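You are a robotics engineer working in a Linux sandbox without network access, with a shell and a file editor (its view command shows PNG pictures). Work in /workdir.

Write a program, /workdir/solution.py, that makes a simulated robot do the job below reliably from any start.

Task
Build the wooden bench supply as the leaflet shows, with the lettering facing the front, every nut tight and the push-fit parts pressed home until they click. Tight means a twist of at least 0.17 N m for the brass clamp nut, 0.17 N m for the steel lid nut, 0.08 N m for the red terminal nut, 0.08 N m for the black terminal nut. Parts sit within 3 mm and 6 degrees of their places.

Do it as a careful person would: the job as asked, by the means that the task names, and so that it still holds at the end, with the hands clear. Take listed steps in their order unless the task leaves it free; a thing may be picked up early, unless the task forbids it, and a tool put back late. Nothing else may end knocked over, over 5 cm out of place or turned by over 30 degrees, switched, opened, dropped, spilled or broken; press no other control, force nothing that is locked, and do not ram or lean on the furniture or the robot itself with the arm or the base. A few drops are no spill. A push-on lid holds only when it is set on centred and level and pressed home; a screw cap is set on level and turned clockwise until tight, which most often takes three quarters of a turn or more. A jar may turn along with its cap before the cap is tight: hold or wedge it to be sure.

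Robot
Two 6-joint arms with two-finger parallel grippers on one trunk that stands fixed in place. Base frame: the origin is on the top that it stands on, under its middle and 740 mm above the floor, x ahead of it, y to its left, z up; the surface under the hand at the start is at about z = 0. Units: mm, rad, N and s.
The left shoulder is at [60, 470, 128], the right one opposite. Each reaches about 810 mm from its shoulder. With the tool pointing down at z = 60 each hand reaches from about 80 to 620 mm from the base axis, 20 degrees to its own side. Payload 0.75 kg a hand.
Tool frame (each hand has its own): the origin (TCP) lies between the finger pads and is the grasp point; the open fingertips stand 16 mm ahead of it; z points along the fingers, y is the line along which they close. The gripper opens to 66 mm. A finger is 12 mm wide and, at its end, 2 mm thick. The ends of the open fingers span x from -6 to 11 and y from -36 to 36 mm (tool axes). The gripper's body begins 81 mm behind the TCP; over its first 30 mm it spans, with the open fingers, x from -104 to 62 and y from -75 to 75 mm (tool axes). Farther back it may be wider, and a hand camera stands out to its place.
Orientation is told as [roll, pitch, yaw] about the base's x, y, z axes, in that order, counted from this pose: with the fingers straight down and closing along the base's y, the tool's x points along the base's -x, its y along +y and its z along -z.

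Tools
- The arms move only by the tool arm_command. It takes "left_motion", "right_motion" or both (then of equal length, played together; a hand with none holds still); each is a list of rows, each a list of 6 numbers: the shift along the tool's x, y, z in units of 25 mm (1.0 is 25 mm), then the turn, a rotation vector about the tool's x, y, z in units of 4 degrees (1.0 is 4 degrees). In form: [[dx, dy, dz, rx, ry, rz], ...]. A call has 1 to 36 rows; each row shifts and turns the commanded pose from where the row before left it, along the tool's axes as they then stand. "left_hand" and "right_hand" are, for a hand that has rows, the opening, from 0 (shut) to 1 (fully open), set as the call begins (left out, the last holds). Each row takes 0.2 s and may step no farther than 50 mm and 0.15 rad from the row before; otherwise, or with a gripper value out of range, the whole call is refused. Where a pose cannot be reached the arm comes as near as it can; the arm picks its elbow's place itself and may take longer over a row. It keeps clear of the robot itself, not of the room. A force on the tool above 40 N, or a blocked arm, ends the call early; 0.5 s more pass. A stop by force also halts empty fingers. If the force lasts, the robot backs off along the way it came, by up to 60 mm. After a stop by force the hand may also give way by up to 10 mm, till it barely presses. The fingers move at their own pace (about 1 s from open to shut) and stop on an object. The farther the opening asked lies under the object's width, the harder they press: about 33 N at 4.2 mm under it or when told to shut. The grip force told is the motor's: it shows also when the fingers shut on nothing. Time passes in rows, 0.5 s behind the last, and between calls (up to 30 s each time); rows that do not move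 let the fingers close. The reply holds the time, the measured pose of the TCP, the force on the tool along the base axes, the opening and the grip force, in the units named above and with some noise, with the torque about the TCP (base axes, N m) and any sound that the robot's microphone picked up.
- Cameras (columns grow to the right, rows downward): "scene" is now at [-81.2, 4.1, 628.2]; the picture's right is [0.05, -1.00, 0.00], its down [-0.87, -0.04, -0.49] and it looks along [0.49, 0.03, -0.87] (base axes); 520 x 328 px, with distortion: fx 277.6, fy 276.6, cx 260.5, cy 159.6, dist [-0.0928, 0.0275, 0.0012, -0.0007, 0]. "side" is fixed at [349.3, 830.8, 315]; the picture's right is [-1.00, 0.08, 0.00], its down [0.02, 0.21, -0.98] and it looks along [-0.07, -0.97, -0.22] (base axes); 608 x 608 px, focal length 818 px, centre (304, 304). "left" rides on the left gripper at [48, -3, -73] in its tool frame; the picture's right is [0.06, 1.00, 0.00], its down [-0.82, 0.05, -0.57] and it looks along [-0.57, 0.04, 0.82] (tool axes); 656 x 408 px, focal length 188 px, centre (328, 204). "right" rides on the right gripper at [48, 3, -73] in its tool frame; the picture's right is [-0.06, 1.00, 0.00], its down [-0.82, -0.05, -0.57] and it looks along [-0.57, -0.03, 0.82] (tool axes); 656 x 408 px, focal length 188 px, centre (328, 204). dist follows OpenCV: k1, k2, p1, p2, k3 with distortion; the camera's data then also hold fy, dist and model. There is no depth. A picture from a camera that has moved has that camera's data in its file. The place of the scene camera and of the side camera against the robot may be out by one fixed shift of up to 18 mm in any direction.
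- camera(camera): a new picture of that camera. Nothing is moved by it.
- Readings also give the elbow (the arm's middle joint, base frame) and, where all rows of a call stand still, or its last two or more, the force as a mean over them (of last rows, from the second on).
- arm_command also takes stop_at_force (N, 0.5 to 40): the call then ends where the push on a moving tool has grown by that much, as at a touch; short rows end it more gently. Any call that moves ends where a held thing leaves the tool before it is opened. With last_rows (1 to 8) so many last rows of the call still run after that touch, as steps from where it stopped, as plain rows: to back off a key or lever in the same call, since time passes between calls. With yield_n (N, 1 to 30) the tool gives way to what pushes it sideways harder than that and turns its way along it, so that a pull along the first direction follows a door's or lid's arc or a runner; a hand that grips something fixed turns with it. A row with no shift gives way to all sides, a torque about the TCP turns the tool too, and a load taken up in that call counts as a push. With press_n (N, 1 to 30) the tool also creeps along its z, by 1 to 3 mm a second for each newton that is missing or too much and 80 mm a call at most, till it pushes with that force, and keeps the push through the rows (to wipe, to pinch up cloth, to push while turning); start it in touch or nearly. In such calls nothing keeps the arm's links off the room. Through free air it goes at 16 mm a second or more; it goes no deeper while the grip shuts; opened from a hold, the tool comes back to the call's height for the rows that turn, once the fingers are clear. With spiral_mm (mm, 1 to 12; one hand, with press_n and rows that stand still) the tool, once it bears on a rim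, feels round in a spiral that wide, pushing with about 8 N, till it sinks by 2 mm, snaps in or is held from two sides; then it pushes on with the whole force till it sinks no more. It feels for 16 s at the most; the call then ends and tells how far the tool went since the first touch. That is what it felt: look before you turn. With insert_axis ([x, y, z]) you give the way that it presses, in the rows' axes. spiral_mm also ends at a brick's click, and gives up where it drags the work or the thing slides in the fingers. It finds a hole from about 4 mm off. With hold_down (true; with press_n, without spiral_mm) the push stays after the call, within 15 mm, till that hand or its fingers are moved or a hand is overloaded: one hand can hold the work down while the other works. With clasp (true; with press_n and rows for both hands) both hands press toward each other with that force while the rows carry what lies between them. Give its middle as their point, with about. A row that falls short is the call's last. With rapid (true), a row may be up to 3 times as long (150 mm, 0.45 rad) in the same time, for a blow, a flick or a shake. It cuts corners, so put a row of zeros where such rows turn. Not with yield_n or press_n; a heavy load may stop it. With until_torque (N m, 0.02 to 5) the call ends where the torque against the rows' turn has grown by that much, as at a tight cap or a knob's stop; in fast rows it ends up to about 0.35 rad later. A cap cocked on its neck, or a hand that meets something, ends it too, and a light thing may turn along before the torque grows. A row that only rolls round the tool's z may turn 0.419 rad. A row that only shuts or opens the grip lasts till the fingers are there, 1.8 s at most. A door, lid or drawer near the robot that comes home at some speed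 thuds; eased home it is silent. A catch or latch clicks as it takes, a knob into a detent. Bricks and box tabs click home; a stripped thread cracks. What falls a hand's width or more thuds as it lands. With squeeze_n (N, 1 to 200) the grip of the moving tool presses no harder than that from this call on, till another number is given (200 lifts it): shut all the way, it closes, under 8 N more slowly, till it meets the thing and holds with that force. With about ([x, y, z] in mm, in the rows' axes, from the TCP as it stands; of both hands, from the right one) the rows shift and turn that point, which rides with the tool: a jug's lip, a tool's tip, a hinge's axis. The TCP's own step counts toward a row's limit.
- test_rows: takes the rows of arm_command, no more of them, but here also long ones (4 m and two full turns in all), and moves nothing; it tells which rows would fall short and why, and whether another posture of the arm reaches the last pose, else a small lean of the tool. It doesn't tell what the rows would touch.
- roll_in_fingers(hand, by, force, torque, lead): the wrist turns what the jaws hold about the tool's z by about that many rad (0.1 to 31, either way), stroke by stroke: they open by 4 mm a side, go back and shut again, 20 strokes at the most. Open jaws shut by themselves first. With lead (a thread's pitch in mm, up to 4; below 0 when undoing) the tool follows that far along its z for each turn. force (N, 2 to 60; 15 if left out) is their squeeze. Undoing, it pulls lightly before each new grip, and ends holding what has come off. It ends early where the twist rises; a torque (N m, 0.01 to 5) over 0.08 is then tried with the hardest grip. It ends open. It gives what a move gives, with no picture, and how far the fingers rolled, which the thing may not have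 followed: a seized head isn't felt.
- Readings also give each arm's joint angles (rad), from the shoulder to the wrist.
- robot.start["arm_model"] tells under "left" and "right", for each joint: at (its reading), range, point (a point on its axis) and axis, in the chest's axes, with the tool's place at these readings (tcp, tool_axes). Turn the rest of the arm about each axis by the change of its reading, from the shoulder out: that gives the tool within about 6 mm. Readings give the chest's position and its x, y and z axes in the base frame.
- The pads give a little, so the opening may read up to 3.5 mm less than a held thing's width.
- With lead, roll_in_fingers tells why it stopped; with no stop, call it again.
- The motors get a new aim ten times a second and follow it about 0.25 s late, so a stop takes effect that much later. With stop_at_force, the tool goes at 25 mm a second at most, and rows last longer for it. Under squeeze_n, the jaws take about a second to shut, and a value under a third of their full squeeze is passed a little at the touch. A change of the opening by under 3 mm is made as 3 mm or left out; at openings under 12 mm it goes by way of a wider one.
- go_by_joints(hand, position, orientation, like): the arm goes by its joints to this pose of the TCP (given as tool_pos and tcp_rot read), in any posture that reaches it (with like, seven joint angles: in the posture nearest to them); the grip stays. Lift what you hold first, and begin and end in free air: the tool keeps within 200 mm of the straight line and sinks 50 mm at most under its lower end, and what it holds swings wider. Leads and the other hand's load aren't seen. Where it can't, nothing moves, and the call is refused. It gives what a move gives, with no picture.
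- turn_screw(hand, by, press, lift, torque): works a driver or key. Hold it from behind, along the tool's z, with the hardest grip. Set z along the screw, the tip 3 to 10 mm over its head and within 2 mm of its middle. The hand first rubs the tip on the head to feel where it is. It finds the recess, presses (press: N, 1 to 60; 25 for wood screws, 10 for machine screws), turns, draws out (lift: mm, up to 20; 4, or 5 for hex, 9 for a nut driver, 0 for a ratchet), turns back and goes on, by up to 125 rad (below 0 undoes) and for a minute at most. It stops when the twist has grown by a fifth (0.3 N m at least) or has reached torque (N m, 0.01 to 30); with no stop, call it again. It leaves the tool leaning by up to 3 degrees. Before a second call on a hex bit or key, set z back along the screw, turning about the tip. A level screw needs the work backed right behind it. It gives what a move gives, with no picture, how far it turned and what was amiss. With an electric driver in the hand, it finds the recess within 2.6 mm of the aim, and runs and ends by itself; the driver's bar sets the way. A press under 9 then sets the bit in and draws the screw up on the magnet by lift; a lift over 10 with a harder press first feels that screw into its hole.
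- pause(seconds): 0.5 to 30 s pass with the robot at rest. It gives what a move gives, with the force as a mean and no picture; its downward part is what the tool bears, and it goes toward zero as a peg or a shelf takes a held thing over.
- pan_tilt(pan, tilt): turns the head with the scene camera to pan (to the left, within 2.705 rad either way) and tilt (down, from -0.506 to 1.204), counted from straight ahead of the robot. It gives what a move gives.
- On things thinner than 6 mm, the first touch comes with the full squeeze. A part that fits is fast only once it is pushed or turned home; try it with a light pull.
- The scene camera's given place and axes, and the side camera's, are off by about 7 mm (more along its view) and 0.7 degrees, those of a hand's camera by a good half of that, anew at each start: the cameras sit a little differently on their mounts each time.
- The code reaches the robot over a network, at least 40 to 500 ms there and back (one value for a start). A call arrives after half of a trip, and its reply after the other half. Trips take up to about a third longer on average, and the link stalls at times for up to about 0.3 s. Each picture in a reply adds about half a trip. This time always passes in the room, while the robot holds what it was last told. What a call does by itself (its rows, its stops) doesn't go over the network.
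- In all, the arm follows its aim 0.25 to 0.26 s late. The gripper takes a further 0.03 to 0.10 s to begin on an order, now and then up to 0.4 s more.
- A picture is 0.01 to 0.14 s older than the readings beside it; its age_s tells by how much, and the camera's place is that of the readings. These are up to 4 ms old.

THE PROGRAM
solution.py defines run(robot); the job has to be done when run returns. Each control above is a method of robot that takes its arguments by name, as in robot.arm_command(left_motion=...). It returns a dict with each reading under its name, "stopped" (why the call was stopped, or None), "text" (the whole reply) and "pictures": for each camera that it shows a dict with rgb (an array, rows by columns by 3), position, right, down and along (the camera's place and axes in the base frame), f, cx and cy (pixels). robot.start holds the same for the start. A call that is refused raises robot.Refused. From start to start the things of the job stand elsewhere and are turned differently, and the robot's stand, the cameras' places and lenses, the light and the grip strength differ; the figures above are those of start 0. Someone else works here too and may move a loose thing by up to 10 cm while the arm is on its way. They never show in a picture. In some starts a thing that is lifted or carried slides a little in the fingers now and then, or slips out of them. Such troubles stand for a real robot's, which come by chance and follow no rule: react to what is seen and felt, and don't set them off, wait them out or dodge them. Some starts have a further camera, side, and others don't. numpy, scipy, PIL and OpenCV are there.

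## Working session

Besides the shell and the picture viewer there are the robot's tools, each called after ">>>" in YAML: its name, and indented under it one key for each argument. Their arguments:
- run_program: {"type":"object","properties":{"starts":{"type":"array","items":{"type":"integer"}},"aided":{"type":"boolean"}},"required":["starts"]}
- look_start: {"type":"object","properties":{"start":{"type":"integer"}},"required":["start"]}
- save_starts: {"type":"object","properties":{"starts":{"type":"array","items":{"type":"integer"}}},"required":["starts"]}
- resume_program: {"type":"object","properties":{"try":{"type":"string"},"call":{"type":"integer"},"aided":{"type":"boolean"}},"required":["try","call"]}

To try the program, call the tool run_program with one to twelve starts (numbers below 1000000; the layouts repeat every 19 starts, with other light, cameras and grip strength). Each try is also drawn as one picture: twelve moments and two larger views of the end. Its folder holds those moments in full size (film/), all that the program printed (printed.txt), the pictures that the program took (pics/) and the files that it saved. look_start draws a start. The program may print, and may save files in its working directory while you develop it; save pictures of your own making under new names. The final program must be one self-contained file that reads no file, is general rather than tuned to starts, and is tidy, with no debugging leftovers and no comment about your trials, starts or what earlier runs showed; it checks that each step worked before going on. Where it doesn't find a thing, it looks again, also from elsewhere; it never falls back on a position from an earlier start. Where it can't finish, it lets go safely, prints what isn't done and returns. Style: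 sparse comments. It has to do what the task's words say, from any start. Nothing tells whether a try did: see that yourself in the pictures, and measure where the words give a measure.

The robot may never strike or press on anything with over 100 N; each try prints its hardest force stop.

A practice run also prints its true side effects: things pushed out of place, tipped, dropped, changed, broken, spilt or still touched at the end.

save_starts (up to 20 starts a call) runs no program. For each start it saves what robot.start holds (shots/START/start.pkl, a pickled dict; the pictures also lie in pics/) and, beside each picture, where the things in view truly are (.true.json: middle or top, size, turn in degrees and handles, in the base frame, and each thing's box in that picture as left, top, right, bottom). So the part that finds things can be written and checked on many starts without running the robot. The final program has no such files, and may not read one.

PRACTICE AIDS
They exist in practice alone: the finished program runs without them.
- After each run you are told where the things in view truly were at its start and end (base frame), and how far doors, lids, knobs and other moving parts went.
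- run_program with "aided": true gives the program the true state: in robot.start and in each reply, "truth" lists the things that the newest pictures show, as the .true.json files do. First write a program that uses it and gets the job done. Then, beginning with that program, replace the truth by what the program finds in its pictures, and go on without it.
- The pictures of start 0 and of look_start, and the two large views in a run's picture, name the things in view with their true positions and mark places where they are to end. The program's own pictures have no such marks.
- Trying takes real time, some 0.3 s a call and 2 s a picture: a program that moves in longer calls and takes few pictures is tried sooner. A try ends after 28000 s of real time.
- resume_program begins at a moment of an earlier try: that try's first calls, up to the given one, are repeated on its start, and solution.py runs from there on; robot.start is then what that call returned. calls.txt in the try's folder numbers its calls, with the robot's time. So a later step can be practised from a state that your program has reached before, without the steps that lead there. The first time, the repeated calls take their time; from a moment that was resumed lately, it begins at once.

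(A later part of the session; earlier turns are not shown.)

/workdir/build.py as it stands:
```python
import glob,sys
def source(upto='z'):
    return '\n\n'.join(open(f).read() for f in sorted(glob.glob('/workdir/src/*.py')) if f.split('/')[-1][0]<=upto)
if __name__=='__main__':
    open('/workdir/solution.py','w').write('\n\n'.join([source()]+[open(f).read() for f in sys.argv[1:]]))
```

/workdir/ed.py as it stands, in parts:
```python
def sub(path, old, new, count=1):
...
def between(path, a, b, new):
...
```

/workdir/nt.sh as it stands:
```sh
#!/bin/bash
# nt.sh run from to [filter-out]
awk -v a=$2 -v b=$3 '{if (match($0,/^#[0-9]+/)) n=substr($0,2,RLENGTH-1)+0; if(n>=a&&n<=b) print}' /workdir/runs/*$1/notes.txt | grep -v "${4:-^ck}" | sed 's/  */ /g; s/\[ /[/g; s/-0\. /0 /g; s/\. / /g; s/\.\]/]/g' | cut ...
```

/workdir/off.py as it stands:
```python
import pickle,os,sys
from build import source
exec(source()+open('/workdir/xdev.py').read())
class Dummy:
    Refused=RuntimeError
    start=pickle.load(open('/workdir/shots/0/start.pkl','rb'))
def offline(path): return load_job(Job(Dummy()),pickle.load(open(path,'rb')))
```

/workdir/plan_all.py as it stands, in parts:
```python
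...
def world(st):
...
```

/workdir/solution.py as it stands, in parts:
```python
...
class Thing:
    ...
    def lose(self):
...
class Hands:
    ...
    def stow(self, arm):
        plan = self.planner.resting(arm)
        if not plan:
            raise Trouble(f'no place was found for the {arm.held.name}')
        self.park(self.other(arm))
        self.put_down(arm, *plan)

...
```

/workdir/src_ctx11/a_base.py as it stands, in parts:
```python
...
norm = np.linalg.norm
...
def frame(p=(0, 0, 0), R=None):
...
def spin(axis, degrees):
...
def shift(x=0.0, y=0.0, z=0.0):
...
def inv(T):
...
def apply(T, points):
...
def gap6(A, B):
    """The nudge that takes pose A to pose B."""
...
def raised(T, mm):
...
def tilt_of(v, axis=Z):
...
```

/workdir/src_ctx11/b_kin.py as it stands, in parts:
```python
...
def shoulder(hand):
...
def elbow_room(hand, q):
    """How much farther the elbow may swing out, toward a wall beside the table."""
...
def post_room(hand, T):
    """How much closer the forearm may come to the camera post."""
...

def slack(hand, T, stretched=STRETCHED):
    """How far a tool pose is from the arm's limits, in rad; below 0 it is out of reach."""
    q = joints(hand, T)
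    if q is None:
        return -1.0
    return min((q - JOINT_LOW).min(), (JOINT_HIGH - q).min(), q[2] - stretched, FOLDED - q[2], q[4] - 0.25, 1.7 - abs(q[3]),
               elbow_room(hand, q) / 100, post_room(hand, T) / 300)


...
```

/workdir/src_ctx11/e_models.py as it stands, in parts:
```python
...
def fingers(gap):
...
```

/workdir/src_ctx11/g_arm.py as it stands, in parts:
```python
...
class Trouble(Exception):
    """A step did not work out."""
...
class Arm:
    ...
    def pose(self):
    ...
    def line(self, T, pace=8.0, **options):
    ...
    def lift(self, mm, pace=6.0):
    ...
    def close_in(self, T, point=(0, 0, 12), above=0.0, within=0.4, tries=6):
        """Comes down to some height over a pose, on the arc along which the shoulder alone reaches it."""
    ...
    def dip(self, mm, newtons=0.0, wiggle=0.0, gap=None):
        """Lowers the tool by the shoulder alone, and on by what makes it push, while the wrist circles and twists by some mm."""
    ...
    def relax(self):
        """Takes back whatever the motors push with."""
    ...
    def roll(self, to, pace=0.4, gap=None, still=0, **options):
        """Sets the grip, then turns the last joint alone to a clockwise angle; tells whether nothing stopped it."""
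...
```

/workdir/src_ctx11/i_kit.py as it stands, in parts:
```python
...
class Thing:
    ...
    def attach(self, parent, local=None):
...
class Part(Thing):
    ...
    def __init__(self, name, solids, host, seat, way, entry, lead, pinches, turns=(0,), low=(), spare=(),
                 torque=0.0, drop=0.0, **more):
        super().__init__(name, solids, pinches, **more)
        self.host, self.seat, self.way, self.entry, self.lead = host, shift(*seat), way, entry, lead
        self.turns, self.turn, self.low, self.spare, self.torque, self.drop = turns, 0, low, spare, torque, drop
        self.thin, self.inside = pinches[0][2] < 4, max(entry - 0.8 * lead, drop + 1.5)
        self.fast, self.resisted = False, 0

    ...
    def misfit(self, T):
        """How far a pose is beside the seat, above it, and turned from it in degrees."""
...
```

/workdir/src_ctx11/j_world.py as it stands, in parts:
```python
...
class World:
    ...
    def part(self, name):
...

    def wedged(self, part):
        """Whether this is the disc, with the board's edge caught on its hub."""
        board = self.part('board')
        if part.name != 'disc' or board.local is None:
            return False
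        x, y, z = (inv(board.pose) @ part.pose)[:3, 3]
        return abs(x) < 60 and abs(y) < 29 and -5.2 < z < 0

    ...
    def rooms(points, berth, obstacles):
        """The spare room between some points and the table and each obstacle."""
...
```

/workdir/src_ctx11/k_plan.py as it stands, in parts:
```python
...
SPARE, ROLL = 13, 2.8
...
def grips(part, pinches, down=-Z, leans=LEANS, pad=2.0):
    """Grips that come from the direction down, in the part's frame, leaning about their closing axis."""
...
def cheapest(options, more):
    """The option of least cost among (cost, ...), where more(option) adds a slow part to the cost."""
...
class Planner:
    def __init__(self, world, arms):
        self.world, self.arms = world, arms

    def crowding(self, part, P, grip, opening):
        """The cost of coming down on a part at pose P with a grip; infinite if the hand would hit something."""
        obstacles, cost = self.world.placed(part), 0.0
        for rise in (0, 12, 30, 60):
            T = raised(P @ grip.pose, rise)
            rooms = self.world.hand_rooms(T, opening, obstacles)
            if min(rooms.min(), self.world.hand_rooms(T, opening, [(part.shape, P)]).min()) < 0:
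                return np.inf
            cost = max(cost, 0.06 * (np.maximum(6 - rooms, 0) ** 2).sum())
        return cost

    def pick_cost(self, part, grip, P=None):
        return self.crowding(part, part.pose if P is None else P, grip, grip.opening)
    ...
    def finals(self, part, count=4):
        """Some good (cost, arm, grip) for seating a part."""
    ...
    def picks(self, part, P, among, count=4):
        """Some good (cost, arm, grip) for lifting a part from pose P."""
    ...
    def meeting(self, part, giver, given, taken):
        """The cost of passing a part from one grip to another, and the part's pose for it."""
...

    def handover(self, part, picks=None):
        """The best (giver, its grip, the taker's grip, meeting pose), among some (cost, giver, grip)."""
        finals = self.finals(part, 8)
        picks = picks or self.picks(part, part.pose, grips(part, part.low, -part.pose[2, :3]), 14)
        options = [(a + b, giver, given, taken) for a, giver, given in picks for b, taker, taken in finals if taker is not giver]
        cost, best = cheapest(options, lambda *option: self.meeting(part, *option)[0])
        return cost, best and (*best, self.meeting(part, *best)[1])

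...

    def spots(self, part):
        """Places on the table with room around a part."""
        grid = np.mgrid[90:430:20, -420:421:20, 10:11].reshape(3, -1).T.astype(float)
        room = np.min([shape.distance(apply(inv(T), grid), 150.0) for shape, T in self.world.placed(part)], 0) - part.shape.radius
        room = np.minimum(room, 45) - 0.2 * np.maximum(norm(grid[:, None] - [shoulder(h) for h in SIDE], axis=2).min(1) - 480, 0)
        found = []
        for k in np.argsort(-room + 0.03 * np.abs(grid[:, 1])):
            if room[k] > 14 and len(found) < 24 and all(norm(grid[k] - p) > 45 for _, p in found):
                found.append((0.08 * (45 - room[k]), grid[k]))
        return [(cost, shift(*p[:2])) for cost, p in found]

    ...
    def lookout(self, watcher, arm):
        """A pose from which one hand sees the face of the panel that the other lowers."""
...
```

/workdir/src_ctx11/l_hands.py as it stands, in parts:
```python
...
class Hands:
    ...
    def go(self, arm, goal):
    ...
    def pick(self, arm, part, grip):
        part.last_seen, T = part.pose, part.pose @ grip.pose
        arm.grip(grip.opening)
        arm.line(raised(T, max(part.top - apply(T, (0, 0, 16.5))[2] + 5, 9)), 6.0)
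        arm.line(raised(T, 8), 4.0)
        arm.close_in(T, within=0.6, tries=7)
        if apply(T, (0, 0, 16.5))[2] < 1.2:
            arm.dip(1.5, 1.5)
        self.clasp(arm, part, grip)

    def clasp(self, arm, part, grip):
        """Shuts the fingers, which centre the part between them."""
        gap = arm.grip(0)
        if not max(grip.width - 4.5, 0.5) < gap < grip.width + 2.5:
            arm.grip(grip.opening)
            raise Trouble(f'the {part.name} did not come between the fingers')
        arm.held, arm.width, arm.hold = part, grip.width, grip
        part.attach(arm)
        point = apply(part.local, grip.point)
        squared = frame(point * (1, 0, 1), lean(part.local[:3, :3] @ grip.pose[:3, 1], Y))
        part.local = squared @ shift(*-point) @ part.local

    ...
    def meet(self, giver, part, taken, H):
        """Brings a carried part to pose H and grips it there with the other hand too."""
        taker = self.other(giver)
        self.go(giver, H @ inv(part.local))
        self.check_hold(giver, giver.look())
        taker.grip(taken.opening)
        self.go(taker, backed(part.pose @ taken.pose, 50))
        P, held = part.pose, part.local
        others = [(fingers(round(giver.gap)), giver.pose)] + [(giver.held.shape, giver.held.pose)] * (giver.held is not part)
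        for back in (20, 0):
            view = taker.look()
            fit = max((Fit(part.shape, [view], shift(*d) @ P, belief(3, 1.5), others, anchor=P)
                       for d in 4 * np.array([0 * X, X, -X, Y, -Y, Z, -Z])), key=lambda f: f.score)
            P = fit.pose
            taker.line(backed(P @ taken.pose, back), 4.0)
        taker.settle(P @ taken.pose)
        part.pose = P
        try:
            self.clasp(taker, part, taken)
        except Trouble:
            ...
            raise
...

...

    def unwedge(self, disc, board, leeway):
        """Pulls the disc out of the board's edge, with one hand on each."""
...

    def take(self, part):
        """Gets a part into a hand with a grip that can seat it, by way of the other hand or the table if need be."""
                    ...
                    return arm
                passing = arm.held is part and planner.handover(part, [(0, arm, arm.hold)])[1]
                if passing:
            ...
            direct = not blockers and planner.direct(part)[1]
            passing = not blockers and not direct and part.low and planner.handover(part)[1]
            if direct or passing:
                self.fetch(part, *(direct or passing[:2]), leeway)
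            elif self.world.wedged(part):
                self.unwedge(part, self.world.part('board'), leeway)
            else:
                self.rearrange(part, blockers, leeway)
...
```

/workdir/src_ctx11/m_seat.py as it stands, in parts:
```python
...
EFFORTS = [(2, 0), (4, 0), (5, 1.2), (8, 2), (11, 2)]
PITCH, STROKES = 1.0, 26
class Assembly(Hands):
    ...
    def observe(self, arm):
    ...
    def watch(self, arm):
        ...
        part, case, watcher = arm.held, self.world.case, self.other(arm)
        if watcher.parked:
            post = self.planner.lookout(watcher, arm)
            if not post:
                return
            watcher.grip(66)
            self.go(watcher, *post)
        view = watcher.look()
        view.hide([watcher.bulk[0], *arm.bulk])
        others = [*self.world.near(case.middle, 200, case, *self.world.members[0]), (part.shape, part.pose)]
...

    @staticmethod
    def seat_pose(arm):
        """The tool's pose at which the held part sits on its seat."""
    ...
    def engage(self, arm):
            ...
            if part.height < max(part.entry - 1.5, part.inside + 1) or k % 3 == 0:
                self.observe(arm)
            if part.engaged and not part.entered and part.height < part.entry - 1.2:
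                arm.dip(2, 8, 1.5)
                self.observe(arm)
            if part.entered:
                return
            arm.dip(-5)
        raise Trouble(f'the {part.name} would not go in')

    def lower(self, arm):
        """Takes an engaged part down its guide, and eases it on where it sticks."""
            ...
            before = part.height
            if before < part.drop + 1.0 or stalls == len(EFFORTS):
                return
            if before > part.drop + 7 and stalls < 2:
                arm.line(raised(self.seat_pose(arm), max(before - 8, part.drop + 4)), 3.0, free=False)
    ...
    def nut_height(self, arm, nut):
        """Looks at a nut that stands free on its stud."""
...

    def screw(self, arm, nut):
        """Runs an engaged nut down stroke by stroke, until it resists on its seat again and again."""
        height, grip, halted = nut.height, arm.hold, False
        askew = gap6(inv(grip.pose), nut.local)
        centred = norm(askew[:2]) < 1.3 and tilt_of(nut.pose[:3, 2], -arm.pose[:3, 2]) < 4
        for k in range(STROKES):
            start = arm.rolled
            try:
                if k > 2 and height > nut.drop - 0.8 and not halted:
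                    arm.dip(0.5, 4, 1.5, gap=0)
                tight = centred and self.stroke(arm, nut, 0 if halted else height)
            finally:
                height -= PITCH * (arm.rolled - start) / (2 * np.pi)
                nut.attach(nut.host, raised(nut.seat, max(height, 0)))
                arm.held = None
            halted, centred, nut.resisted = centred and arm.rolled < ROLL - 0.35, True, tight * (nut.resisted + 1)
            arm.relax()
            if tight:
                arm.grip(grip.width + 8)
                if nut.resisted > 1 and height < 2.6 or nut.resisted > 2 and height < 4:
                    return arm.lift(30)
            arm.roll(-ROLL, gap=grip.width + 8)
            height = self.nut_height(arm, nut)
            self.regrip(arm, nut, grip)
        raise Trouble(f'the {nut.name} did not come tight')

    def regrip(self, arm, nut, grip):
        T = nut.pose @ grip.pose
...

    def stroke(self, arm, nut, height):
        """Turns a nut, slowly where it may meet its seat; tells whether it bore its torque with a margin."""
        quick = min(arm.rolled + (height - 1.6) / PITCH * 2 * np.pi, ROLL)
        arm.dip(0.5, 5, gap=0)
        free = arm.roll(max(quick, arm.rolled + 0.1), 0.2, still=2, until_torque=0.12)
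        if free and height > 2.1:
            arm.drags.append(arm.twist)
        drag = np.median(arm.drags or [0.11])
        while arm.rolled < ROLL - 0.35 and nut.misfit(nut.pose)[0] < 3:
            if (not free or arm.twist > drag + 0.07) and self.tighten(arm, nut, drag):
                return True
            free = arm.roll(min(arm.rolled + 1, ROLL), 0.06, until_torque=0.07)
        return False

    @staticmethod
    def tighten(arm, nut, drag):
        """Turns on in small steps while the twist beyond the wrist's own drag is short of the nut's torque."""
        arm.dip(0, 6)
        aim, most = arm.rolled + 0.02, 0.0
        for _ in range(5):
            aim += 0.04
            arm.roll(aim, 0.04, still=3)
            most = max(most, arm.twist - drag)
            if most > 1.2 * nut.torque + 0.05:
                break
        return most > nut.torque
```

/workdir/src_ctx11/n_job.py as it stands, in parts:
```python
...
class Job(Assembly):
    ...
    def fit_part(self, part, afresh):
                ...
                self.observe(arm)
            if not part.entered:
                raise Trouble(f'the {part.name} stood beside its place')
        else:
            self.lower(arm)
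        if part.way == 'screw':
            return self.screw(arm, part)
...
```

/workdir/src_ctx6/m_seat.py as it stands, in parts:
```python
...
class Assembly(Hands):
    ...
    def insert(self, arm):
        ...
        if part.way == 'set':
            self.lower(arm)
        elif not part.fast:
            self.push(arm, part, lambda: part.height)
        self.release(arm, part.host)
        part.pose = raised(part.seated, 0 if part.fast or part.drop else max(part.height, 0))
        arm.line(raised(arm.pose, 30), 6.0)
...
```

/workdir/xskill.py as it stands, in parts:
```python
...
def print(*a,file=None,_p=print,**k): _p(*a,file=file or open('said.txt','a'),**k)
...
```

```bash
cd /workdir; cat > t.py <<'E'
from off import *
job=offline('runs/038_start120/ck_done5.pkl');W=job.world;pl=job.planner
p=W.part('back panel')
def d(g): return '(%d,%d,%d)'%(g.point[0],np.round(np.degrees(np.arctan2(g.pose[0,2],-g.pose[2,2]))),g.pose[1,1])
t0=time.time()
F=pl.finals(p,100);P=pl.picks(p,p.pose,grips(p,p.low,-p.pose[2,:3]),100);print(time.time()-t0)
print('finals',[(a.hand[0],d(g),round(c,1)) for c,a,g in F if a.hand=='right'][:66])
print('picks',[(a.hand[0],d(g),round(c,1)) for c,a,g in P])
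R=[]
for c,a,g in P:
    if abs(g.pose[0,2])<.3: continue
    for c2,b,h in F:
        if b is not a and g.pose[0,2]*g.point[0]<0 and h.pose[0,2]*g.point[0]>=0:
            m=pl.meeting(p,a,g,h)[0]
            if m<np.inf: R.append((round(c+c2+m,1),d(g),d(h),round(m,1)))
print(sorted(R)[:20],time.time()-t0)
E
python3 t.py
```

```text
0.6788580417633057
finals [('r', '(0,0,-1)', np.float64(0.1)), ('r', '(0,0,1)', np.float64(0.1)), ('r', '(-20,0,-1)', np.float64(0.8)), ('r', '(-20,0,1)', np.float64(0.8)), ('r', '(0,7,-1)', np.float64(0.8)), ('r', '(0,-7,-1)', np.float64(0.8)), ('r', '(0,-7,1)', np.float64(0.8)), ('r', '(0,7,1)', np.float64(0.8)), ('r', '(-20,7,-1)', np.float64(1.6)), ('r', '(-20,-7,-1)', np.float64(1.5)), ('r', '(-20,-7,1)', np.float64(1.5)), ('r', '(-20,7,1)', np.float64(1.5)), ('r', '(20,0,-1)', np.float64(1.5)), ('r', '(20,0,1)', np.float64(1.5)), ('r', '(0,14,-1)', np.float64(1.8)), ('r', '(0,-14,-1)', np.float64(1.5)), ('r', '(0,-14,1)', np.float64(1.8)), ('r', '(0,14,1)', np.float64(1.5)), ('r', '(0,21,-1)', np.float64(2.6)), ('r', '(0,-21,-1)', np.float64(2.3)), ('r', '(0,-21,1)', np.float64(2.6)), ('r', '(0,21,1)', np.float64(2.3)), ('r', '(-20,14,-1)', np.float64(4.0)), ('r', '(-20,-14,-1)', np.float64(2.2)), ('r', '(-20,-14,1)', np.float64(2.2)), ('r', '(-20,14,1)', np.float64(2.3)), ('r', '(20,7,-1)', np.float64(2.2)), ('r', '(20,-7,-1)', np.float64(2.2)), ('r', '(20,-7,1)', np.float64(2.3)), ('r', '(20,7,1)', np.float64(2.2)), ('r', '(-20,-21,-1)', np.float64(2.9)), ('r', '(-20,-21,1)', np.float64(3.3)), ('r', '(-20,21,1)', np.float64(4.7)), ('r', '(20,14,-1)', np.float64(2.9)), ('r', '(20,-14,-1)', np.float64(3.0)), ('r', '(20,-14,1)', np.float64(4.7)), ('r', '(20,14,1)', np.float64(2.9)), ('r', '(0,28,-1)', np.float64(3.9)), ('r', '(0,-28,-1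)', np.float64(3.5)), ('r', '(0,-28,1)', np.float64(3.9)), ('r', '(0,28,1)', np.float64(3.5)), ('r', '(-20,-28,-1)', np.float64(3.7)), ('r', '(-20,-28,1)', np.float64(3.9)), ('r', '(20,21,-1)', np.float64(4.0)), ('r', '(20,-21,-1)', np.float64(5.4)), ('r', '(20,21,1)', np.float64(3.6)), ('r', '(-20,35,-1)', np.float64(5.9)), ('r', '(-20,-35,-1)', np.float64(4.5)), ('r', '(-20,-35,1)', np.float64(4.7)), ('r', '(20,28,-1)', np.float64(4.6)), ('r', '(20,28,1)', np.float64(4.4)), ('r', '(20,35,-1)', np.float64(5.4)), ('r', '(20,-35,1)', np.float64(6.6)), ('r', '(20,35,1)', np.float64(5.2))]
picks [('l', '(-45,0,1)', np.float64(0.2)), ('l', '(-45,0,-1)', np.float64(0.4)), ('l', '(-45,-7,1)', np.float64(0.9)), ('l', '(-45,7,1)', np.float64(0.9)), ('l', '(-45,7,-1)', np.float64(1.1)), ('l', '(-45,-7,-1)', np.float64(1.1)), ('l', '(-45,-14,1)', np.float64(1.6)), ('l', '(-45,14,1)', np.float64(1.7)), ('l', '(-45,14,-1)', np.float64(1.8)), ('l', '(-45,-14,-1)', np.float64(1.8)), ('l', '(45,14,1)', np.float64(2.3)), ('l', '(-45,21,1)', np.float64(2.4)), ('l', '(45,7,-1)', np.float64(2.4)), ('l', '(-45,21,-1)', np.float64(2.5)), ('l', '(45,7,1)', np.float64(2.5)), ('l', '(45,14,-1)', np.float64(2.5)), ('l', '(45,21,1)', np.float64(3.0)), ('l', '(-45,28,1)', np.float64(3.1)), ('l', '(-45,28,-1)', np.float64(3.2)), ('l', '(45,21,-1)', np.float64(3.2)), ('l', '(-45,-21,-1)', np.float64(3.7)), ('l', '(-45,-21,1)', np.float64(3.7)), ('l', '(45,28,1)', np.float64(3.8)), ('l', '(-45,35,-1)', np.float64(3.8)), ('l', '(-45,35,1)', np.float64(3.8)), ('l', '(45,28,-1)', np.float64(3.9)), ('l', '(45,35,1)', np.float64(4.5)), ('l', '(-45,42,-1)', np.float64(4.5)), ('l', '(-45,42,1)', np.float64(4.6)), ('l', '(45,35,-1)', np.float64(4.6)), ('l', '(45,42,1)', np.float64(5.2)), ('l', '(45,42,-1)',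 np.float64(5.2))]
[(np.float64(6.5), '(-45,42,1)', '(20,0,1)', np.float64(0.4)), (np.float64(6.8), '(-45,42,1)', '(0,-14,1)', np.float64(0.4)), (np.float64(6.9), '(-45,35,1)', '(0,-21,1)', np.float64(0.5)), (np.float64(6.9), '(-45,35,1)', '(20,-7,1)', np.float64(0.7)), (np.float64(7.1), '(-45,42,1)', '(0,-7,1)', np.float64(1.7)), (np.float64(7.3), '(-45,42,-1)', '(0,-14,1)', np.float64(1.0)), (np.float64(7.3), '(-45,42,1)', '(20,-7,1)', np.float64(0.4)), (np.float64(7.4), '(-45,35,-1)', '(0,-21,1)', np.float64(1.0)), (np.float64(7.5), '(-45,28,1)', '(0,-28,1)', np.float64(0.5)), (np.float64(7.6), '(-45,42,1)', '(0,-21,1)', np.float64(0.4)), (np.float64(7.8), '(-45,42,-1)', '(20,-7,1)', np.float64(1.0)), (np.float64(8.0), '(-45,42,-1)', '(0,-21,1)', np.float64(1.0)), (np.float64(8.1), '(-45,28,-1)', '(0,-28,1)', np.float64(1.0)), (np.float64(8.2), '(-45,28,1)', '(-20,-35,1)', np.float64(0.5)), (np.float64(8.2), '(-45,35,1)', '(-20,-28,1)', np.float64(0.5)), (np.float64(8.2), '(-45,35,1)', '(0,-28,1)', np.float64(0.4)), (np.float64(8.3), '(-45,42,1)', '(-20,-21,1)', np.float64(0.5)), (np.float64(8.4), '(-45,42,-1)', '(0,-28,-1)', np.float64(0.4)), (np.float64(8.7), '(-45,35,-1)', '(0,-28,1)', np.float64(1.0)), (np.float64(8.8), '(-45,35,-1)', '(-20,-35,-1)', np.float64(0.5))] 2.323643684387207
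```

```bash
cd /workdir; ./nt.sh 038_start120 80 250 | cut -c1-110 | head -70; echo; ./nt.sh 038_start119 900 1000 | cut -c1-110 | head -50
```

```text
#104 track case 0.56 n789 [0 0.2 0 0.3 -0.2 -0.1]
 ! case moved [-17 -28 -9] by call 112
#117 track case 0.61 n371 [0.8 0.6 0.4 0.5 0 -0.1]
#122 measure transformer False 0.17 [0 0 0 0 0 0]
#122 fetch transformer right False lean 0 
#134 find done
#140 measure transformer True 0.50 [0.4 -0.5 -0.8 -0.1 0.1 0 ]
#151 hold 0.22 [-0.1 -0.1 0 0 0.1 0 ] 55.4
#151 fetch transformer right True lean 12 [-2 -0.1 -0.3 0 -0.3 0 ]
#153 hold 0.14 [0 0 0 0 0 -0] 55.4
#153 track case 0.49 n298 [-0.7 -0.3 0.1 0 0.5 0.2]
#155 hold 0.22 [-0.1 -0.1 0.1 0.1 0 0 ] 55.4
#155 track case 0.43 n673 [-0.1 0.2 0.2 -0.2 -0.3 -0.2]
#155 presented [-0.8 -0.6 60.5 1 0.6 0.3] true 1 -1 59 yaw - tilt 1
#164 close_in(8) [-0.6 0.5 46.6 -0.1 -0.3 0 ]
#165 dip 5.1 2 [-0.9 1.9 42.7] [-2 -3 -2] 
#166 dip 0.5 2.5 2.5 [-0.1 4.1 41.5] [0 0 -2] 
#167 dip 2.0 5 0 [-1.8 2.8 34.8] [-4 -4 -3] 
#168 hold 0.23 [-0.1 0 -0.1 0 -0.1 0 ] 55.4
#168 track case 0.41 n479 [0 -0.1 0.3 -0.1 -0.2 0.2]
 seen [-1.5 2.7 34.4 -0.3 0.7 0.5] true -2 -2 34 yaw - tilt 1
#171 dip 6.0 5 1.2 [0.9 2.8 17.9] [-4 -2 2] 
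#173 dip 6.0 5 1.2 [2.7 5.1 17.6] [-6 -4 13] 
#174 hold 0.17 [0.1 0 -0.1 0 0.1 0 ] 55.3
#174 track case 0.39 n511 [0.7 0.6 -0.3 0.3 0.2 0.1]
 seen [1.9 4.6 18.1 0.4 -0.2 0.2] true -5 1 17 yaw - tilt 1
#176 dip 6.0 8 2 [2 4.8 17.7] [-7 -7 14] 
#177 dip 6.0 11 2 [2.1 4.9 17 ] [-6 -7 21] 
#177 lower done
#184 track case 0.50 n782 [-0.3 0.3 -0.5 -0.1 -0.1 0.2]
#184 inspect 0.19 [1.6 2.8 18.4 -2.9 1.4 0 ] true -4 1 17 yaw - tilt 3
#189 track case 0.48 n1042 [0.3 -0.3 0.5 -0.2 -0.2 -0.1]
#189 inspect 0.21 [1.5 3.4 18.4 -2.2 2.1 0 ] true -4 1 17 yaw - tilt 3
#196 dip 8.0 5 0 [365.9 -94.2 76 ] [-4 -5 7] 
#197 dip 2.0 10 0 [366.3 -94 76 ] [-4 -4 13] 
#199 press done
#203 track case 0.50 n1022 [0 0 0.1 0.1 -0.1 -0.1]
#203 inspect 0.21 [2 3.2 18.3 -3.5 1.8 0 ] true -4 2 17 yaw - tilt 3
#208 track case 0.51 n1019 [0 0 0 -0.1 0 0 ]
#208 inspect 0.23 [1.9 3.1 18.1 -3 2.1 0 ] true -4 2 17 yaw - tilt 3
#214 dip 8.0 5 0 [367.3 -93 76.1] [-2 -4 10] 
#215 dip 2.0 10 0 [367.7 -92.6 76 ] [-3 -5 17] 
#216 dip 2.0 13 1 [361.7 -91.9 74.1] [-5 -2 22] 
#218 press done
#222 track case 0.51 n1020 [0.1 -0.1 -0.1 0 0.1 0 ]
#222 inspect 0.20 [1.4 2.9 18.3 -3.1 3.1 0 ] true -4 2 17 yaw - tilt 4
#222 TROUBLE the transformer did not go home
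#230 track case 0.50 n1032 [0 0.5 -0.3 0.2 0 -0.1]
#230 inspect 0.17 [0.9 3.4 16.6 -2.5 4.7 0 ] true -4 2 17 yaw - tilt 4
#238 dip 6.0 5 1.2 [2.2 3.3 15.9] [-2 -2 11] 
#239 hold 0.29 [0.6 -0.2 -2.6 0.2 1.6 0 ] 55.4
#239 track case 0.51 n626 [0.1 -0.3 0.5 -0.2 0 0 ]
 seen [1.8 2.9 17.9 -0.5 0.4 0.1] true -3 1 17 yaw - tilt 1
#241 dip 6.0 8 2 [-2.4 -3.8 0.9] [-3 -2 3] 
#241 lower done
#248 track case 0.44 n1074 [-1.5 -1.9 0.1 -0.1 0 -0.9]
#248 inspect 0.14 [-0.8 -0.3 -0.1 0.3 1.8 0 ] true 1 0 -0 yaw - tilt 0
== #248 transformer true 1 0 -0 yaw - tilt 0 196s fetch2 find1 press2

#901 hold 0.00 [0 0 0 0 0 0] 1.9
#901 presented [-1 6.6 75.1 -2.3 -0.1 0.7] true -1 10 75 yaw 0 tilt 1 h61
#905 close_in(3) [0.8 1 63.3 0.4 -0.2 -0.1]
#906 dip 5.8 2 [0.7 0.8 60.1] [-3 4 5] 
#907 dip 0.5 2.5 2.5 [-2.3 4.7 54 ] [-2 3 -0] 
#908 hold 0.40 [0 -0.6 0 0.6 0 0.1] 1.9
#908 track case 0.42 n1008 [-0.4 0.2 0.1 0.2 0 -0.1]
#909 hold 0.00 [0 0 0 0 0 0] 1.9
 seen [-2.5 4.5 53.8 -0.4 0.4 0.5] true -2 7 54 yaw 0 tilt 3 h61
#910 dip -5.0 [-2.1 4.6 59.2] [4 -7 -1] 
#918 close_in(8) [1.9 1.5 62 0.4 -0.6 0.2]
#919 dip 4.5 2 [2.1 0.9 59.8] [-4 6 2] 
#920 dip 0.5 2.5 2.5 [4.2 -2.3 58.2] [-1 2 3] 
#921 dip 2.0 5 0 [4.1 -2 55.7] [-2 3 5] 
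#922 dip 2.0 6 2 [3.9 -1.4 47.2] [-2 3 2] 
#923 hold 0.32 [0 1.4 0.1 -1.4 0 -0.7] 1.9
#923 track case 0.40 n1039 [0.4 0.3 0 -0.1 -0.1 0 ]
 seen [4.3 -0.3 47.1 0.7 0.1 1 ] true 3 2 48 yaw -1 tilt 11 h85
#925 dip -5.0 [3.6 0.6 50.8] [4 -9 -1] 
#928 close_in(3) [0.7 1.8 62.1 -0.4 -0.6 0 ]
#929 dip 4.6 2 [1.7 2.4 58.7] [1 -1 2] 
#930 dip 0.5 2.5 2.5 [0.7 5.7 53.2] [1 -1 1] 
#931 hold 0.38 [0 -0.4 0 0.3 0 -0.2] 1.9
#931 track case 0.41 n1048 [-0.4 -0.2 0.1 0.1 0 0 ]
#932 hold 0.00 [0 0 0 0 0 0] 1.9
 seen [0.4 5.8 53.1 -0.8 -0.2 0.5] true -0 8 54 yaw -1 tilt 11 h85
#933 dip -5.0 [-1.2 4.4 54 ] [2 -3 -2] 
#939 close_in(6) [-1.5 2.2 61.8 -1 -0.9 -0.3]
#940 dip 4.3 2 [3.1 -7.2 53.1] [-3 5 -0] 
#941 hold 0.33 [0 -0.3 0 0.2 0 0 ] 1.9
#941 track case 0.42 n917 [0.4 -0.3 0 -0.2 0 -0.1]
 seen [3 -7.9 53.1 -2.4 -0.4 -0.3] true 2 -4 53 yaw -2 tilt 11 h86
#943 dip -5.0 [2.6 -8.8 53.7] [2 -3 -2] 
#947 close_in(4) [-0.5 -0.5 63.4 0.2 -0.4 -0.1]
#948 dip 5.9 2 [1 -1.4 54.6] [-1 0 1] 
#949 hold 0.33 [0 0 0 0 0 0] 1.9
#949 track case 0.44 n958 [-0.2 0.4 -0.2 0.1 0 0.1]
#950 hold 0.00 [0 0 0 0 0 0] 1.9
 seen [1.4 -1.1 54.8 -0.1 0 -0.2] true 0 1 55 yaw -2 tilt 11 h84
#953 dip 6.0 5 1.2 [5.3 2.1 39.9] [-1 -3 10] 
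#955 dip 6.0 5 1.2 [9.3 1 34.3] [-2 2 9] 
 ! case moved [0 2 1] by call 957
#957 dip 6.0 5 1.2 [9.8 1.7 32.5] [1 -2 15] 
#958 hold 0.25 [0 2.4 0.1 -2.3 0 0.1] 1.9
#958 track case 0.35 n1094 [0.3 0.9 0.2 0.1 0 0.7]
#959 hold 0.00 [0 0 0 0 0 0] 1.9
 seen [11.7 3.6 32.3 3.2 -1.8 -0.1] true 10 3 34 yaw -4 tilt 26 h114
#961 dip 6.0 8 2 [8.4 4.1 20 ] [1 -3 10] 
#962 dip 4.0 2 0 [8.4 4.1 19.9] [0 -1 13] 
#963 dip 3.9 4 0 [8.3 4.3 19.8] [-1 1 16] 
```

```bash
cd /workdir; cat ed.py; cat > t.py <<'E'
from ed import *
# nuts
between('m_',"    def screw(self, arm, nut):","    def regrip(",'''    def screw(self, arm, nut):
        """Runs an engaged nut down stroke by stroke, until it resists on its seat in three grips running."""
        height, grip = nut.height, arm.hold
        askew = gap6(inv(grip.pose), nut.local)
        centred = norm(askew[:2]) < 1.3 and tilt_of(nut.pose[:3, 2], -arm.pose[:3, 2]) < 4
        for k in range(STROKES):
            start = arm.rolled
            try:
                if k > 2 and height > nut.drop - 0.8 and not nut.twists:
                    arm.dip(0.5, 4, 1.5, gap=0)
                twist = centred and self.stroke(arm, nut, height)
            finally:
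                height -= PITCH * (arm.rolled - start) / (2 * np.pi)
                nut.attach(nut.host, raised(nut.seat, max(height, 0)))
                arm.held = None
            centred, nut.twists = True, [*nut.twists, twist] if twist else []
            arm.relax()
            if twist:
                arm.grip(grip.width + 8)
                if len(nut.twists) > 2 and max(nut.twists) > nut.torque and height < 4:
                    return arm.lift(30)
            arm.roll(-ROLL, gap=grip.width + 8)
            height = self.nut_height(arm, nut)
            self.regrip(arm, nut, grip)
        raise Trouble(f'the {nut.name} did not come tight')

''')
s=open('src/m_seat.py').read()
s=s[:s.index("    def stroke(self")]+'''    def stroke(self, arm, nut, height):
        """Turns a nut, slowly where it may meet its seat; returns the twist that it bore there, if any."""
        free = not nut.twists
        arm.dip(0.5 * free, 5 * free, gap=0)
        if free:
            quick = min(arm.rolled + (height - 1.6) / PITCH * 2 * np.pi, ROLL)
            free = arm.roll(max(quick, arm.rolled + 0.1), 0.2, still=2, until_torque=0.12)
            if free and height > 2.1:
                arm.drags.append(arm.twist)
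        drag = np.median(arm.drags or [0.11])
        while arm.rolled < ROLL - 0.35 and nut.misfit(nut.pose)[0] < 3:
            twist = (not free or arm.twist > drag + 0.07) and self.tighten(arm, nut, drag)
            if twist:
                return twist
            free = arm.roll(min(arm.rolled + 1, ROLL), 0.06, until_torque=0.07)
        return 0.0

    @staticmethod
    def tighten(arm, nut, drag):
        """Twists on without pushing, even as the fingers slip; returns the most that the nut bore, if it held out."""
        arm.relax()
        twists = []
        while len(twists) < 6 and arm.rolled < ROLL:
            arm.roll(arm.rolled + 0.06 + 0.6 * nut.torque, 0.08, still=2)
            twists.append(arm.twist - drag)
            if twists[-1] > 1.5 * nut.torque + 0.02 or len(twists) > 1 and max(twists[-2:]) < 0.045:
                break
        return max(twists) if twists and np.mean(twists[-3:]) > 0.5 * nut.torque + 0.025 else 0.0
'''
open('src/m_seat.py','w').write(s)
sub('i_',"self.fast, self.resisted = False, 0","self.fast, self.twists = False, []")
# lower
sub('m_','''            if before < part.drop + 1.0 or stalls == len(EFFORTS):
                return
''','''            if before < part.drop + 1.0 or stalls == len(EFFORTS):
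                break
''')
sub('m_','''                self.observe(arm)
                arm.line(raised(self.seat_pose(arm), part.height + 1), 3.0, free=False)
''','''                self.observe(arm)
                T = raised(self.seat_pose(arm), part.height)
                if part.misfit(part.pose)[0] > 2:
                    arm.dip(-3)
                    arm.close_in(T, part.local[:3, 3], 1.0, 0.7, 5)
                else:
                    arm.line(raised(T, 1), 3.0, free=False)
        if part.thin or not part.entered:
            self.observe(arm)
''')
sub('n_','''            if not part.entered:
                raise Trouble(f'the {part.name} stood beside its place')
        else:
            self.lower(arm)
''','''        else:
            self.lower(arm)
        if not (part.entered or part.engaged and part.way == 'screw'):
            raise Trouble(f'the {part.name} stood beside its place')
''')
# watcher
sub('m_','''        if watcher.parked:
            post = self.planner.lookout(watcher, arm)
            if not post:
                return
            watcher.grip(66)
            self.go(watcher, *post)
''','''        if watcher.parked:
            post = self.planner.lookout(watcher, arm)
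            if not post:
                return
            watcher.grip(66)
            with contextlib.suppress(Trouble):
                self.go(watcher, *post)
''')
# base keep-out
sub('b_','''def slack(hand''','''def base_room(hand, T):
    """How much closer the gripper may come to the arm's own base."""
    tip, body = (apply(T, (0, 0, z)) - shoulder(hand) for z in (0, -100))
    return max(min(norm(tip[:2]) - 135, norm(body[:2]) - 165), body[2] - 90)


def slack(hand''')
sub('b_',"elbow_room(hand, q) / 100, post_room(hand, T) / 300)","elbow_room(hand, q) / 100, post_room(hand, T) / 300, base_room(hand, T) / 200)")
# handover
between('k_',"    def handover(","    def spots(",'''    def handover(self, part, held=None):
        """The best (giver, its grip, the taker's grip, meeting pose) for a part that lies loose, or is held as (arm, grip)."""
        for count in (10, 40):
            picks = [(0, *held)] if held else self.picks(part, part.pose, grips(part, part.low, -part.pose[2, :3]), count + 4)
            finals = self.finals(part, count)
            options = [(a + b, giver, given, taken) for a, giver, given in picks for b, taker, taken in finals if taker is not giver]
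            best = cheapest(options, lambda *option: self.meeting(part, *option)[0])[1]
            if best:
                return (*best, self.meeting(part, *best)[1])
        return None

''')
sub('l_',"planner.handover(part, [(0, arm, arm.hold)])[1]","planner.handover(part, (arm, arm.hold))")
sub('l_',"planner.handover(part)[1]","planner.handover(part)")
# no unwedging
between('l_',"    def unwedge(","    def take(","")
sub('l_','''            elif self.world.wedged(part):
                self.unwedge(part, self.world.part('board'), leeway)
''','')
between('j_w',"    def wedged(","    @staticmethod\n    def rooms(","")
sub('l_','''        P, held = part.pose, part.local
        others = [(fingers(round(giver.gap)), giver.pose)] + [(giver.held.shape, giver.held.pose)] * (giver.held is not part)
''','''        P, held, others = part.pose, part.local, [(fingers(round(giver.gap)), giver.pose)]
''')
# failed poses
sub('k_','''        self.world, self.arms = world, arms

''','''        self.world, self.arms, self.failed = world, arms, []

''')
sub('k_','''            cost = max(cost, 0.06 * (np.maximum(6 - rooms, 0) ** 2).sum())
        return cost
''','''            cost = max(cost, 0.06 * (np.maximum(6 - rooms, 0) ** 2).sum())
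        gaps = np.array([gap6(T, P @ grip.pose) for T in self.failed]).reshape(-1, 6) / (20, 20, 20, 0.3, 0.3, 0.3)
        return cost + 3 * np.exp(-(gaps ** 2).sum(1)).sum()
''')
sub('l_','''        if not max(grip.width - 4.5, 0.5) < gap < grip.width + 2.5:
            arm.grip(grip.opening)
''','''        if not max(grip.width - 4.5, 0.5) < gap < grip.width + 2.5:
            self.planner.failed.append(part.pose @ grip.pose)
            arm.grip(grip.opening)
''')
sub('l_','''            arm.dip(1.5, 1.5)
        self.clasp''','''            arm.dip(1.5, 1.5)
        if norm(gap6(arm.pose, T)[:3]) > 6:
            self.planner.failed.append(T)
            raise Trouble(f'the hand did not get to the {part.name}')
        self.clasp''')
E
python3 t.py; python3 build.py; python3 lint.py; grep -n "rock_out\|parting\|resisted\|\.handover" *.py | grep -v "^solution\|^t.py" | head
```

```text
def sub(path, old, new, count=1):
    path='/workdir/src/'+[f for f in __import__('os').listdir('/workdir/src') if f.startswith(path)][0]
    s=open(path).read(); assert old in s,(path,old); open(path,'w').write(s.replace(old,new,count))
def between(path, a, b, new):
    path='/workdir/src/'+[f for f in __import__('os').listdir('/workdir/src') if f.startswith(path)][0]
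    s=open(path).read(); i=s.index(a); j=len(s) if b is None else s.index(b,i+1); open(path,'w').write(s[:i]+new+s[j:])
undefined []
unused ['run']
long [141] lines 2457
e10.py:5:def rock_out(job,arm):
e10.py:13:Job.rock_out=rock_out
plan_all.py:25:                    c,b=P.handover(p)
```

```bash
cd /workdir; cat > t.py <<'E'
from ed import *
sub('l_','''        if not plan:
            part.lose()
            raise Trouble(f'no grip was found for the {part.name}')
''','''        part.shuffles += 1
        if not plan or part.shuffles > 8:
            part.lose()
            raise Trouble(f'the {part.name} did not come free' if plan else f'no grip was found for the {part.name}')
''')
sub('i_',"self.fast, self.twists = False, []","self.fast, self.twists, self.shuffles = False, [], 0")
E
python3 t.py; python3 build.py; awk 'length>140' solution.py; cat dall.sh; sed -n 1,30p det.py; sed -n 1,45p src/d_view.py; free -m; ls -d runs/* | sed 's/_start.*//' | uniq -c | sort -k1 -n | tail -3
```

```text
        poses = [shift(x, 0, 215) @ spin(Z, a) @ spin(Y, b) @ frame(R=level) for x in (170, 240) for a in (0, -25, 25) for b in (0, -25, 25)]
cd /workdir; export OMP_NUM_THREADS=1 OPENBLAS_NUM_THREADS=1; (python3 det.py 2 3 8 10 13 16 19 > v/d1.txt 2>&1 & python3 det.py 23 24 25 28 30 33 > v/d2.txt 2>&1; wait); cat v/d1.txt v/d2.txt
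from data import *
import sys,types
exec(open('xdev.py').read())
np.set_printoptions(precision=2,suppress=True,linewidth=170)
def truth_world(tr):
    W=World();W.case.pose=tpose([t for t in tr if 'case' in t['name']][0]);from_truth(types.SimpleNamespace(world=W),tr);return W
def detect(st):
    V,tr,C=survey_data(st);TW=truth_world(tr);W=World();W.case.pose=TW.case.pose if C is None else C;t0=time.time()
    for v in V:
        if not hasattr(v,'tool'): v.tool,v.gap=v.pose@inv(frame((48,3 if v.hand=='right' else -3,-73),np.c_[[-.06*SIDE[v.hand],1,0],[-.82,-.05*SIDE[v.hand],-.57],[-.57,-.035*SIDE[v.hand],.82]])),66
    L=leaflet_solids(Mosaic(V,0));W.add_fixture('leaflet',L);F=Finder(W,V);F.find_all();o=[]
    for t in [W.rack]+W.parts:
        if t.local is not None: t.score=F.judge(t,t.pose)[0]
        if t.local is None: o.append(t.name.upper()+' MISSING');continue
        U=[u for u in TW.things if u.name==t.name and u.local is not None]
        if not U: o.append('%s %.2f@%d,%d'%(t.name[:3],t.score,*t.middle[:2]));continue
        u=min(U,key=lambda u:norm(u.middle-t.middle));d=norm(u.middle-t.middle);a=norm(rotvec(inv(u.pose)@t.pose))/DEG*(t.turns is not ANY_TURN)
        (d>11 or a>8 or t.score<.4 or t.name in('lid nut','knob')) and o.append('%s %.2f'%(t.name[:4],t.score)+(' !!%.0f/%.0f'%(d,a) if d>11 or a>8 else ''))
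    print(st,'leaf',L[0].low[[0,2],:2].ravel()[[0,1,3]],'wall',wall_distance(V),' '.join(o),'%.0fs'%(time.time()-t0),flush=True)
    return W,TW,V,F
if __name__=='__main__':
    for st in list(map(int,sys.argv[1:])) or STS: detect(st)
# ---------------------------------------------------------------- pictures and pose fitting

class View:
    """A picture with its pinhole camera; pose takes camera axes to the world."""

    def __init__(self, picture, gains=(1, 1, 1)):
        rgb = np.ascontiguousarray(picture['rgb'])
        self.f, self.centre = float(picture['f']), np.array([picture['cx'], picture['cy']], float) - 0.5
        if np.any(picture.get('dist', 0)):
            K = np.array([[self.f, 0, self.centre[0]], [0, picture.get('fy', self.f), self.centre[1]], [0, 0, 1]])
            square = K.copy()
            square[1, 1] = self.f
            rgb = cv2.undistort(rgb, K, np.array(picture['dist'], float), None, square)
        self.rgb = rgb
        self.balance(gains)
        u, _, vt = np.linalg.svd(np.c_[picture['right'], picture['down'], picture['along']])
        self.pose = frame(picture['position'], u @ vt)
        self.size = np.array(rgb.shape[1::-1])
        self.blind = np.zeros(rgb.shape[:2], np.uint8)

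    def balance(self, gains):
        """Scales the channels, but leaves white what is burnt out."""
        levels = np.arange(256)
        curves = [np.clip(np.maximum(levels * gain, 255 - 4 * (255 - levels)), 0, 255) for gain in gains]
        self.rgb = cv2.LUT(self.rgb, np.dstack(curves).round().astype(np.uint8))

    def pixels(self, points):
        """Pixels of points given in camera axes."""
        return points[..., :2] / np.maximum(points[..., 2:], 1e-3) * self.f + self.centre

    def project(self, points):
        return self.pixels(apply(inv(self.pose), points))

    def rays(self, uv):
        uv = np.asarray(uv, float)
        return np.concatenate([(uv - self.centre) / self.f, np.ones_like(uv[..., :1])], -1)

    def sample(self, uv):
        grid = np.float32(uv).reshape(len(uv), -1, 2)
        out = cv2.remap(self.rgb, grid, None, cv2.INTER_LINEAR, borderMode=cv2.BORDER_REPLICATE)
        return np.float32(out).reshape(*uv.shape[:-1], 3)

    def hide(self, things):
        coarse = np.mgrid[2:self.size[1]:4, 2:self.size[0]:4][::-1]
        hit = cast_all(self, things, coarse.reshape(2, -1).T)[3].reshape(coarse.shape[1:]) >= 0
               total        used        free      shared  buff/cache   available
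Mem:            3984         392        3553          13         302        3591
Swap:              0           0           0
      8 runs/038
     11 runs/028
     12 runs/031
```

```bash
cd /workdir; cat > t.py <<'E'
from ed import *
sub('k_',"        poses = [shift(x, 0, 215) @ spin(Z, a) @ spin(Y, b) @ frame(R=level) for x in (170, 240) for a in (0, -25, 25) for b in (0, -25, 25)]","        poses = [shift(x, 0, 215) @ spin(Z, a) @ spin(Y, b) @ frame(R=level)\n                 for x in (170, 240) for a, b in itertools.product((0, -25, 25), repeat=2)]")
E
python3 t.py; cat pall.sh plan_all.py
```

```text
cd /workdir; export OMP_NUM_THREADS=1 OPENBLAS_NUM_THREADS=1; (python3 plan_all.py 0 1 2 3 4 5 6 7 8 9 > v/d1.txt 2>&1 & python3 plan_all.py 10 11 12 13 14 15 16 17 18 > v/d2.txt 2>&1; wait); cat v/d1.txt v/d2.txt
from data import *
import sys,types
exec(open('xdev.py').read())
class A:
    def __init__(s,h): s.hand=h
def world(st):
    W=World();tr={}
    for f in sorted(glob.glob(f'shots/{st}/pics/*.true.json')):
        for t in json.load(open(f))['things']: tr[(t['name'],tuple(t['centre']))]=t
    tr=list(tr.values());W.case.pose=tpose([t for t in tr if 'case' in t['name']][0]);from_truth(types.SimpleNamespace(world=W),tr);return W
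if __name__=='__main__':
  for st in map(int,sys.argv[1:]):
    W=world(st);ELBOW_OUT['right']=25 if W.case.pose[1,3]>10 else 75 if W.case.pose[1,3]>-40 else 125;P=Planner(W,[A(h) for h in SIDE]);out=[];t0=time.time()
    m=P.case_move();out.append('strain %.0f'%P.strain(W.case.pose))
    if m: out.append('-> %.0f %s'%(P.strain(m[2]),g6(W.case.pose,m[2])[[0,1,5]].round()));W.case.pose=m[2]
    for p in W.parts:
        if p.local is None: 
            if 'nut' not in p.name or 'lid' in p.name: out.append(p.name+':?')
        else:
            s=''
            for k in range(4):
                c,b=P.direct(p)
                if b: s+='%s%.0f'%(b[0].hand[0],c);break
                if p.low:
                    c,b=P.handover(p)
                    if b: s+='H%s%.0f'%(b[0].hand[0],c);break
                c,b=P.closer(p) if p.rests else (0,None)
                if not b: s+='FAIL';break
                s+='%s%s%.0f'%('U' if tilt_of(b[2][:3,2])<30 else 'S',b[0].hand[0],c);p.pose=b[2]
            out.append(p.name[:4]+':'+s)
        p.attach(p.host,p.seat);p.done=True
    print(st,' '.join(out),'%.0fs'%(time.time()-t0),flush=True)
```

```bash
cd /workdir; sed -i 's/c,b=P.handover(p)/c,b=0,P.handover(p)/' plan_all.py; time bash pall.sh | cut -c1-190
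```

```text
0 strain 0 tran:l1 disc:l1 bras:l1 boar:l2 heat:Hl0 capa:Hl0 back:l1 fron:l0 lid:r0 lid :l0 lid :r0 outl:Sr5Ur3l2 volt:r2 swit:Ur3r2 knob:r3 14s
1 strain 0 tran:l0 disc:l8 bras:l2 boar:l1 heat:Hl0 capa:Hl0 back:l0 fron:l0 lid:r1 lid :l0 lid :l0 outl:Sr3Ur3r2 volt:Ul3l2 swit:Ul4l2 knob:r0 70s
Traceback (most recent call last):
  File "/workdir/plan_all.py", line 14, in <module>
    m=P.case_move();out.append('strain %.0f'%P.strain(W.case.pose))
  File "/workdir/src/k_plan.py", line 247, in case_move
    before = gap6(self.world.case_start, case.pose)
  File "/workdir/src/a_base.py", line 61, in gap6
    return np.r_[B[:3, 3] - A[:3, 3], rotvec(B[:3, :3] @ A[:3, :3].T)]
                            ~^^^^^^^
TypeError: 'NoneType' object is not subscriptable
10 strain 8 tran:r1 disc:l3 bras:Ul1r0 boar:Ul4l0 heat:Hl0 capa:Hl0 back:l4 fron:l0 lid:r1 lid :Ul3r0 lid :r0 outl:Ur3r2 volt:r3 swit:Sr2Ur3r2 knob:r0 15s
11 strain 0 tran:l1 disc:l2 bras:r1 boar:l2 heat:Hl0 capa:Hr0 back:l1 fron:l2 lid:r1 lid :l0 lid :r0 outl:Sr5Ur3r2 volt:r3 swit:Sr2Ur3r2 knob:r0 26s
Traceback (most recent call last):
  File "/workdir/plan_all.py", line 14, in <module>
    m=P.case_move();out.append('strain %.0f'%P.strain(W.case.pose))
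  File "/workdir/src/k_plan.py", line 247, in case_move
    before = gap6(self.world.case_start, case.pose)
  File "/workdir/src/a_base.py", line 61, in gap6
    return np.r_[B[:3, 3] - A[:3, 3], rotvec(B[:3, :3] @ A[:3, :3].T)]
                            ~^^^^^^^
TypeError: 'NoneType' object is not subscriptable
real	1m25.340s
user	1m57.571s
sys	0m7.884s
```

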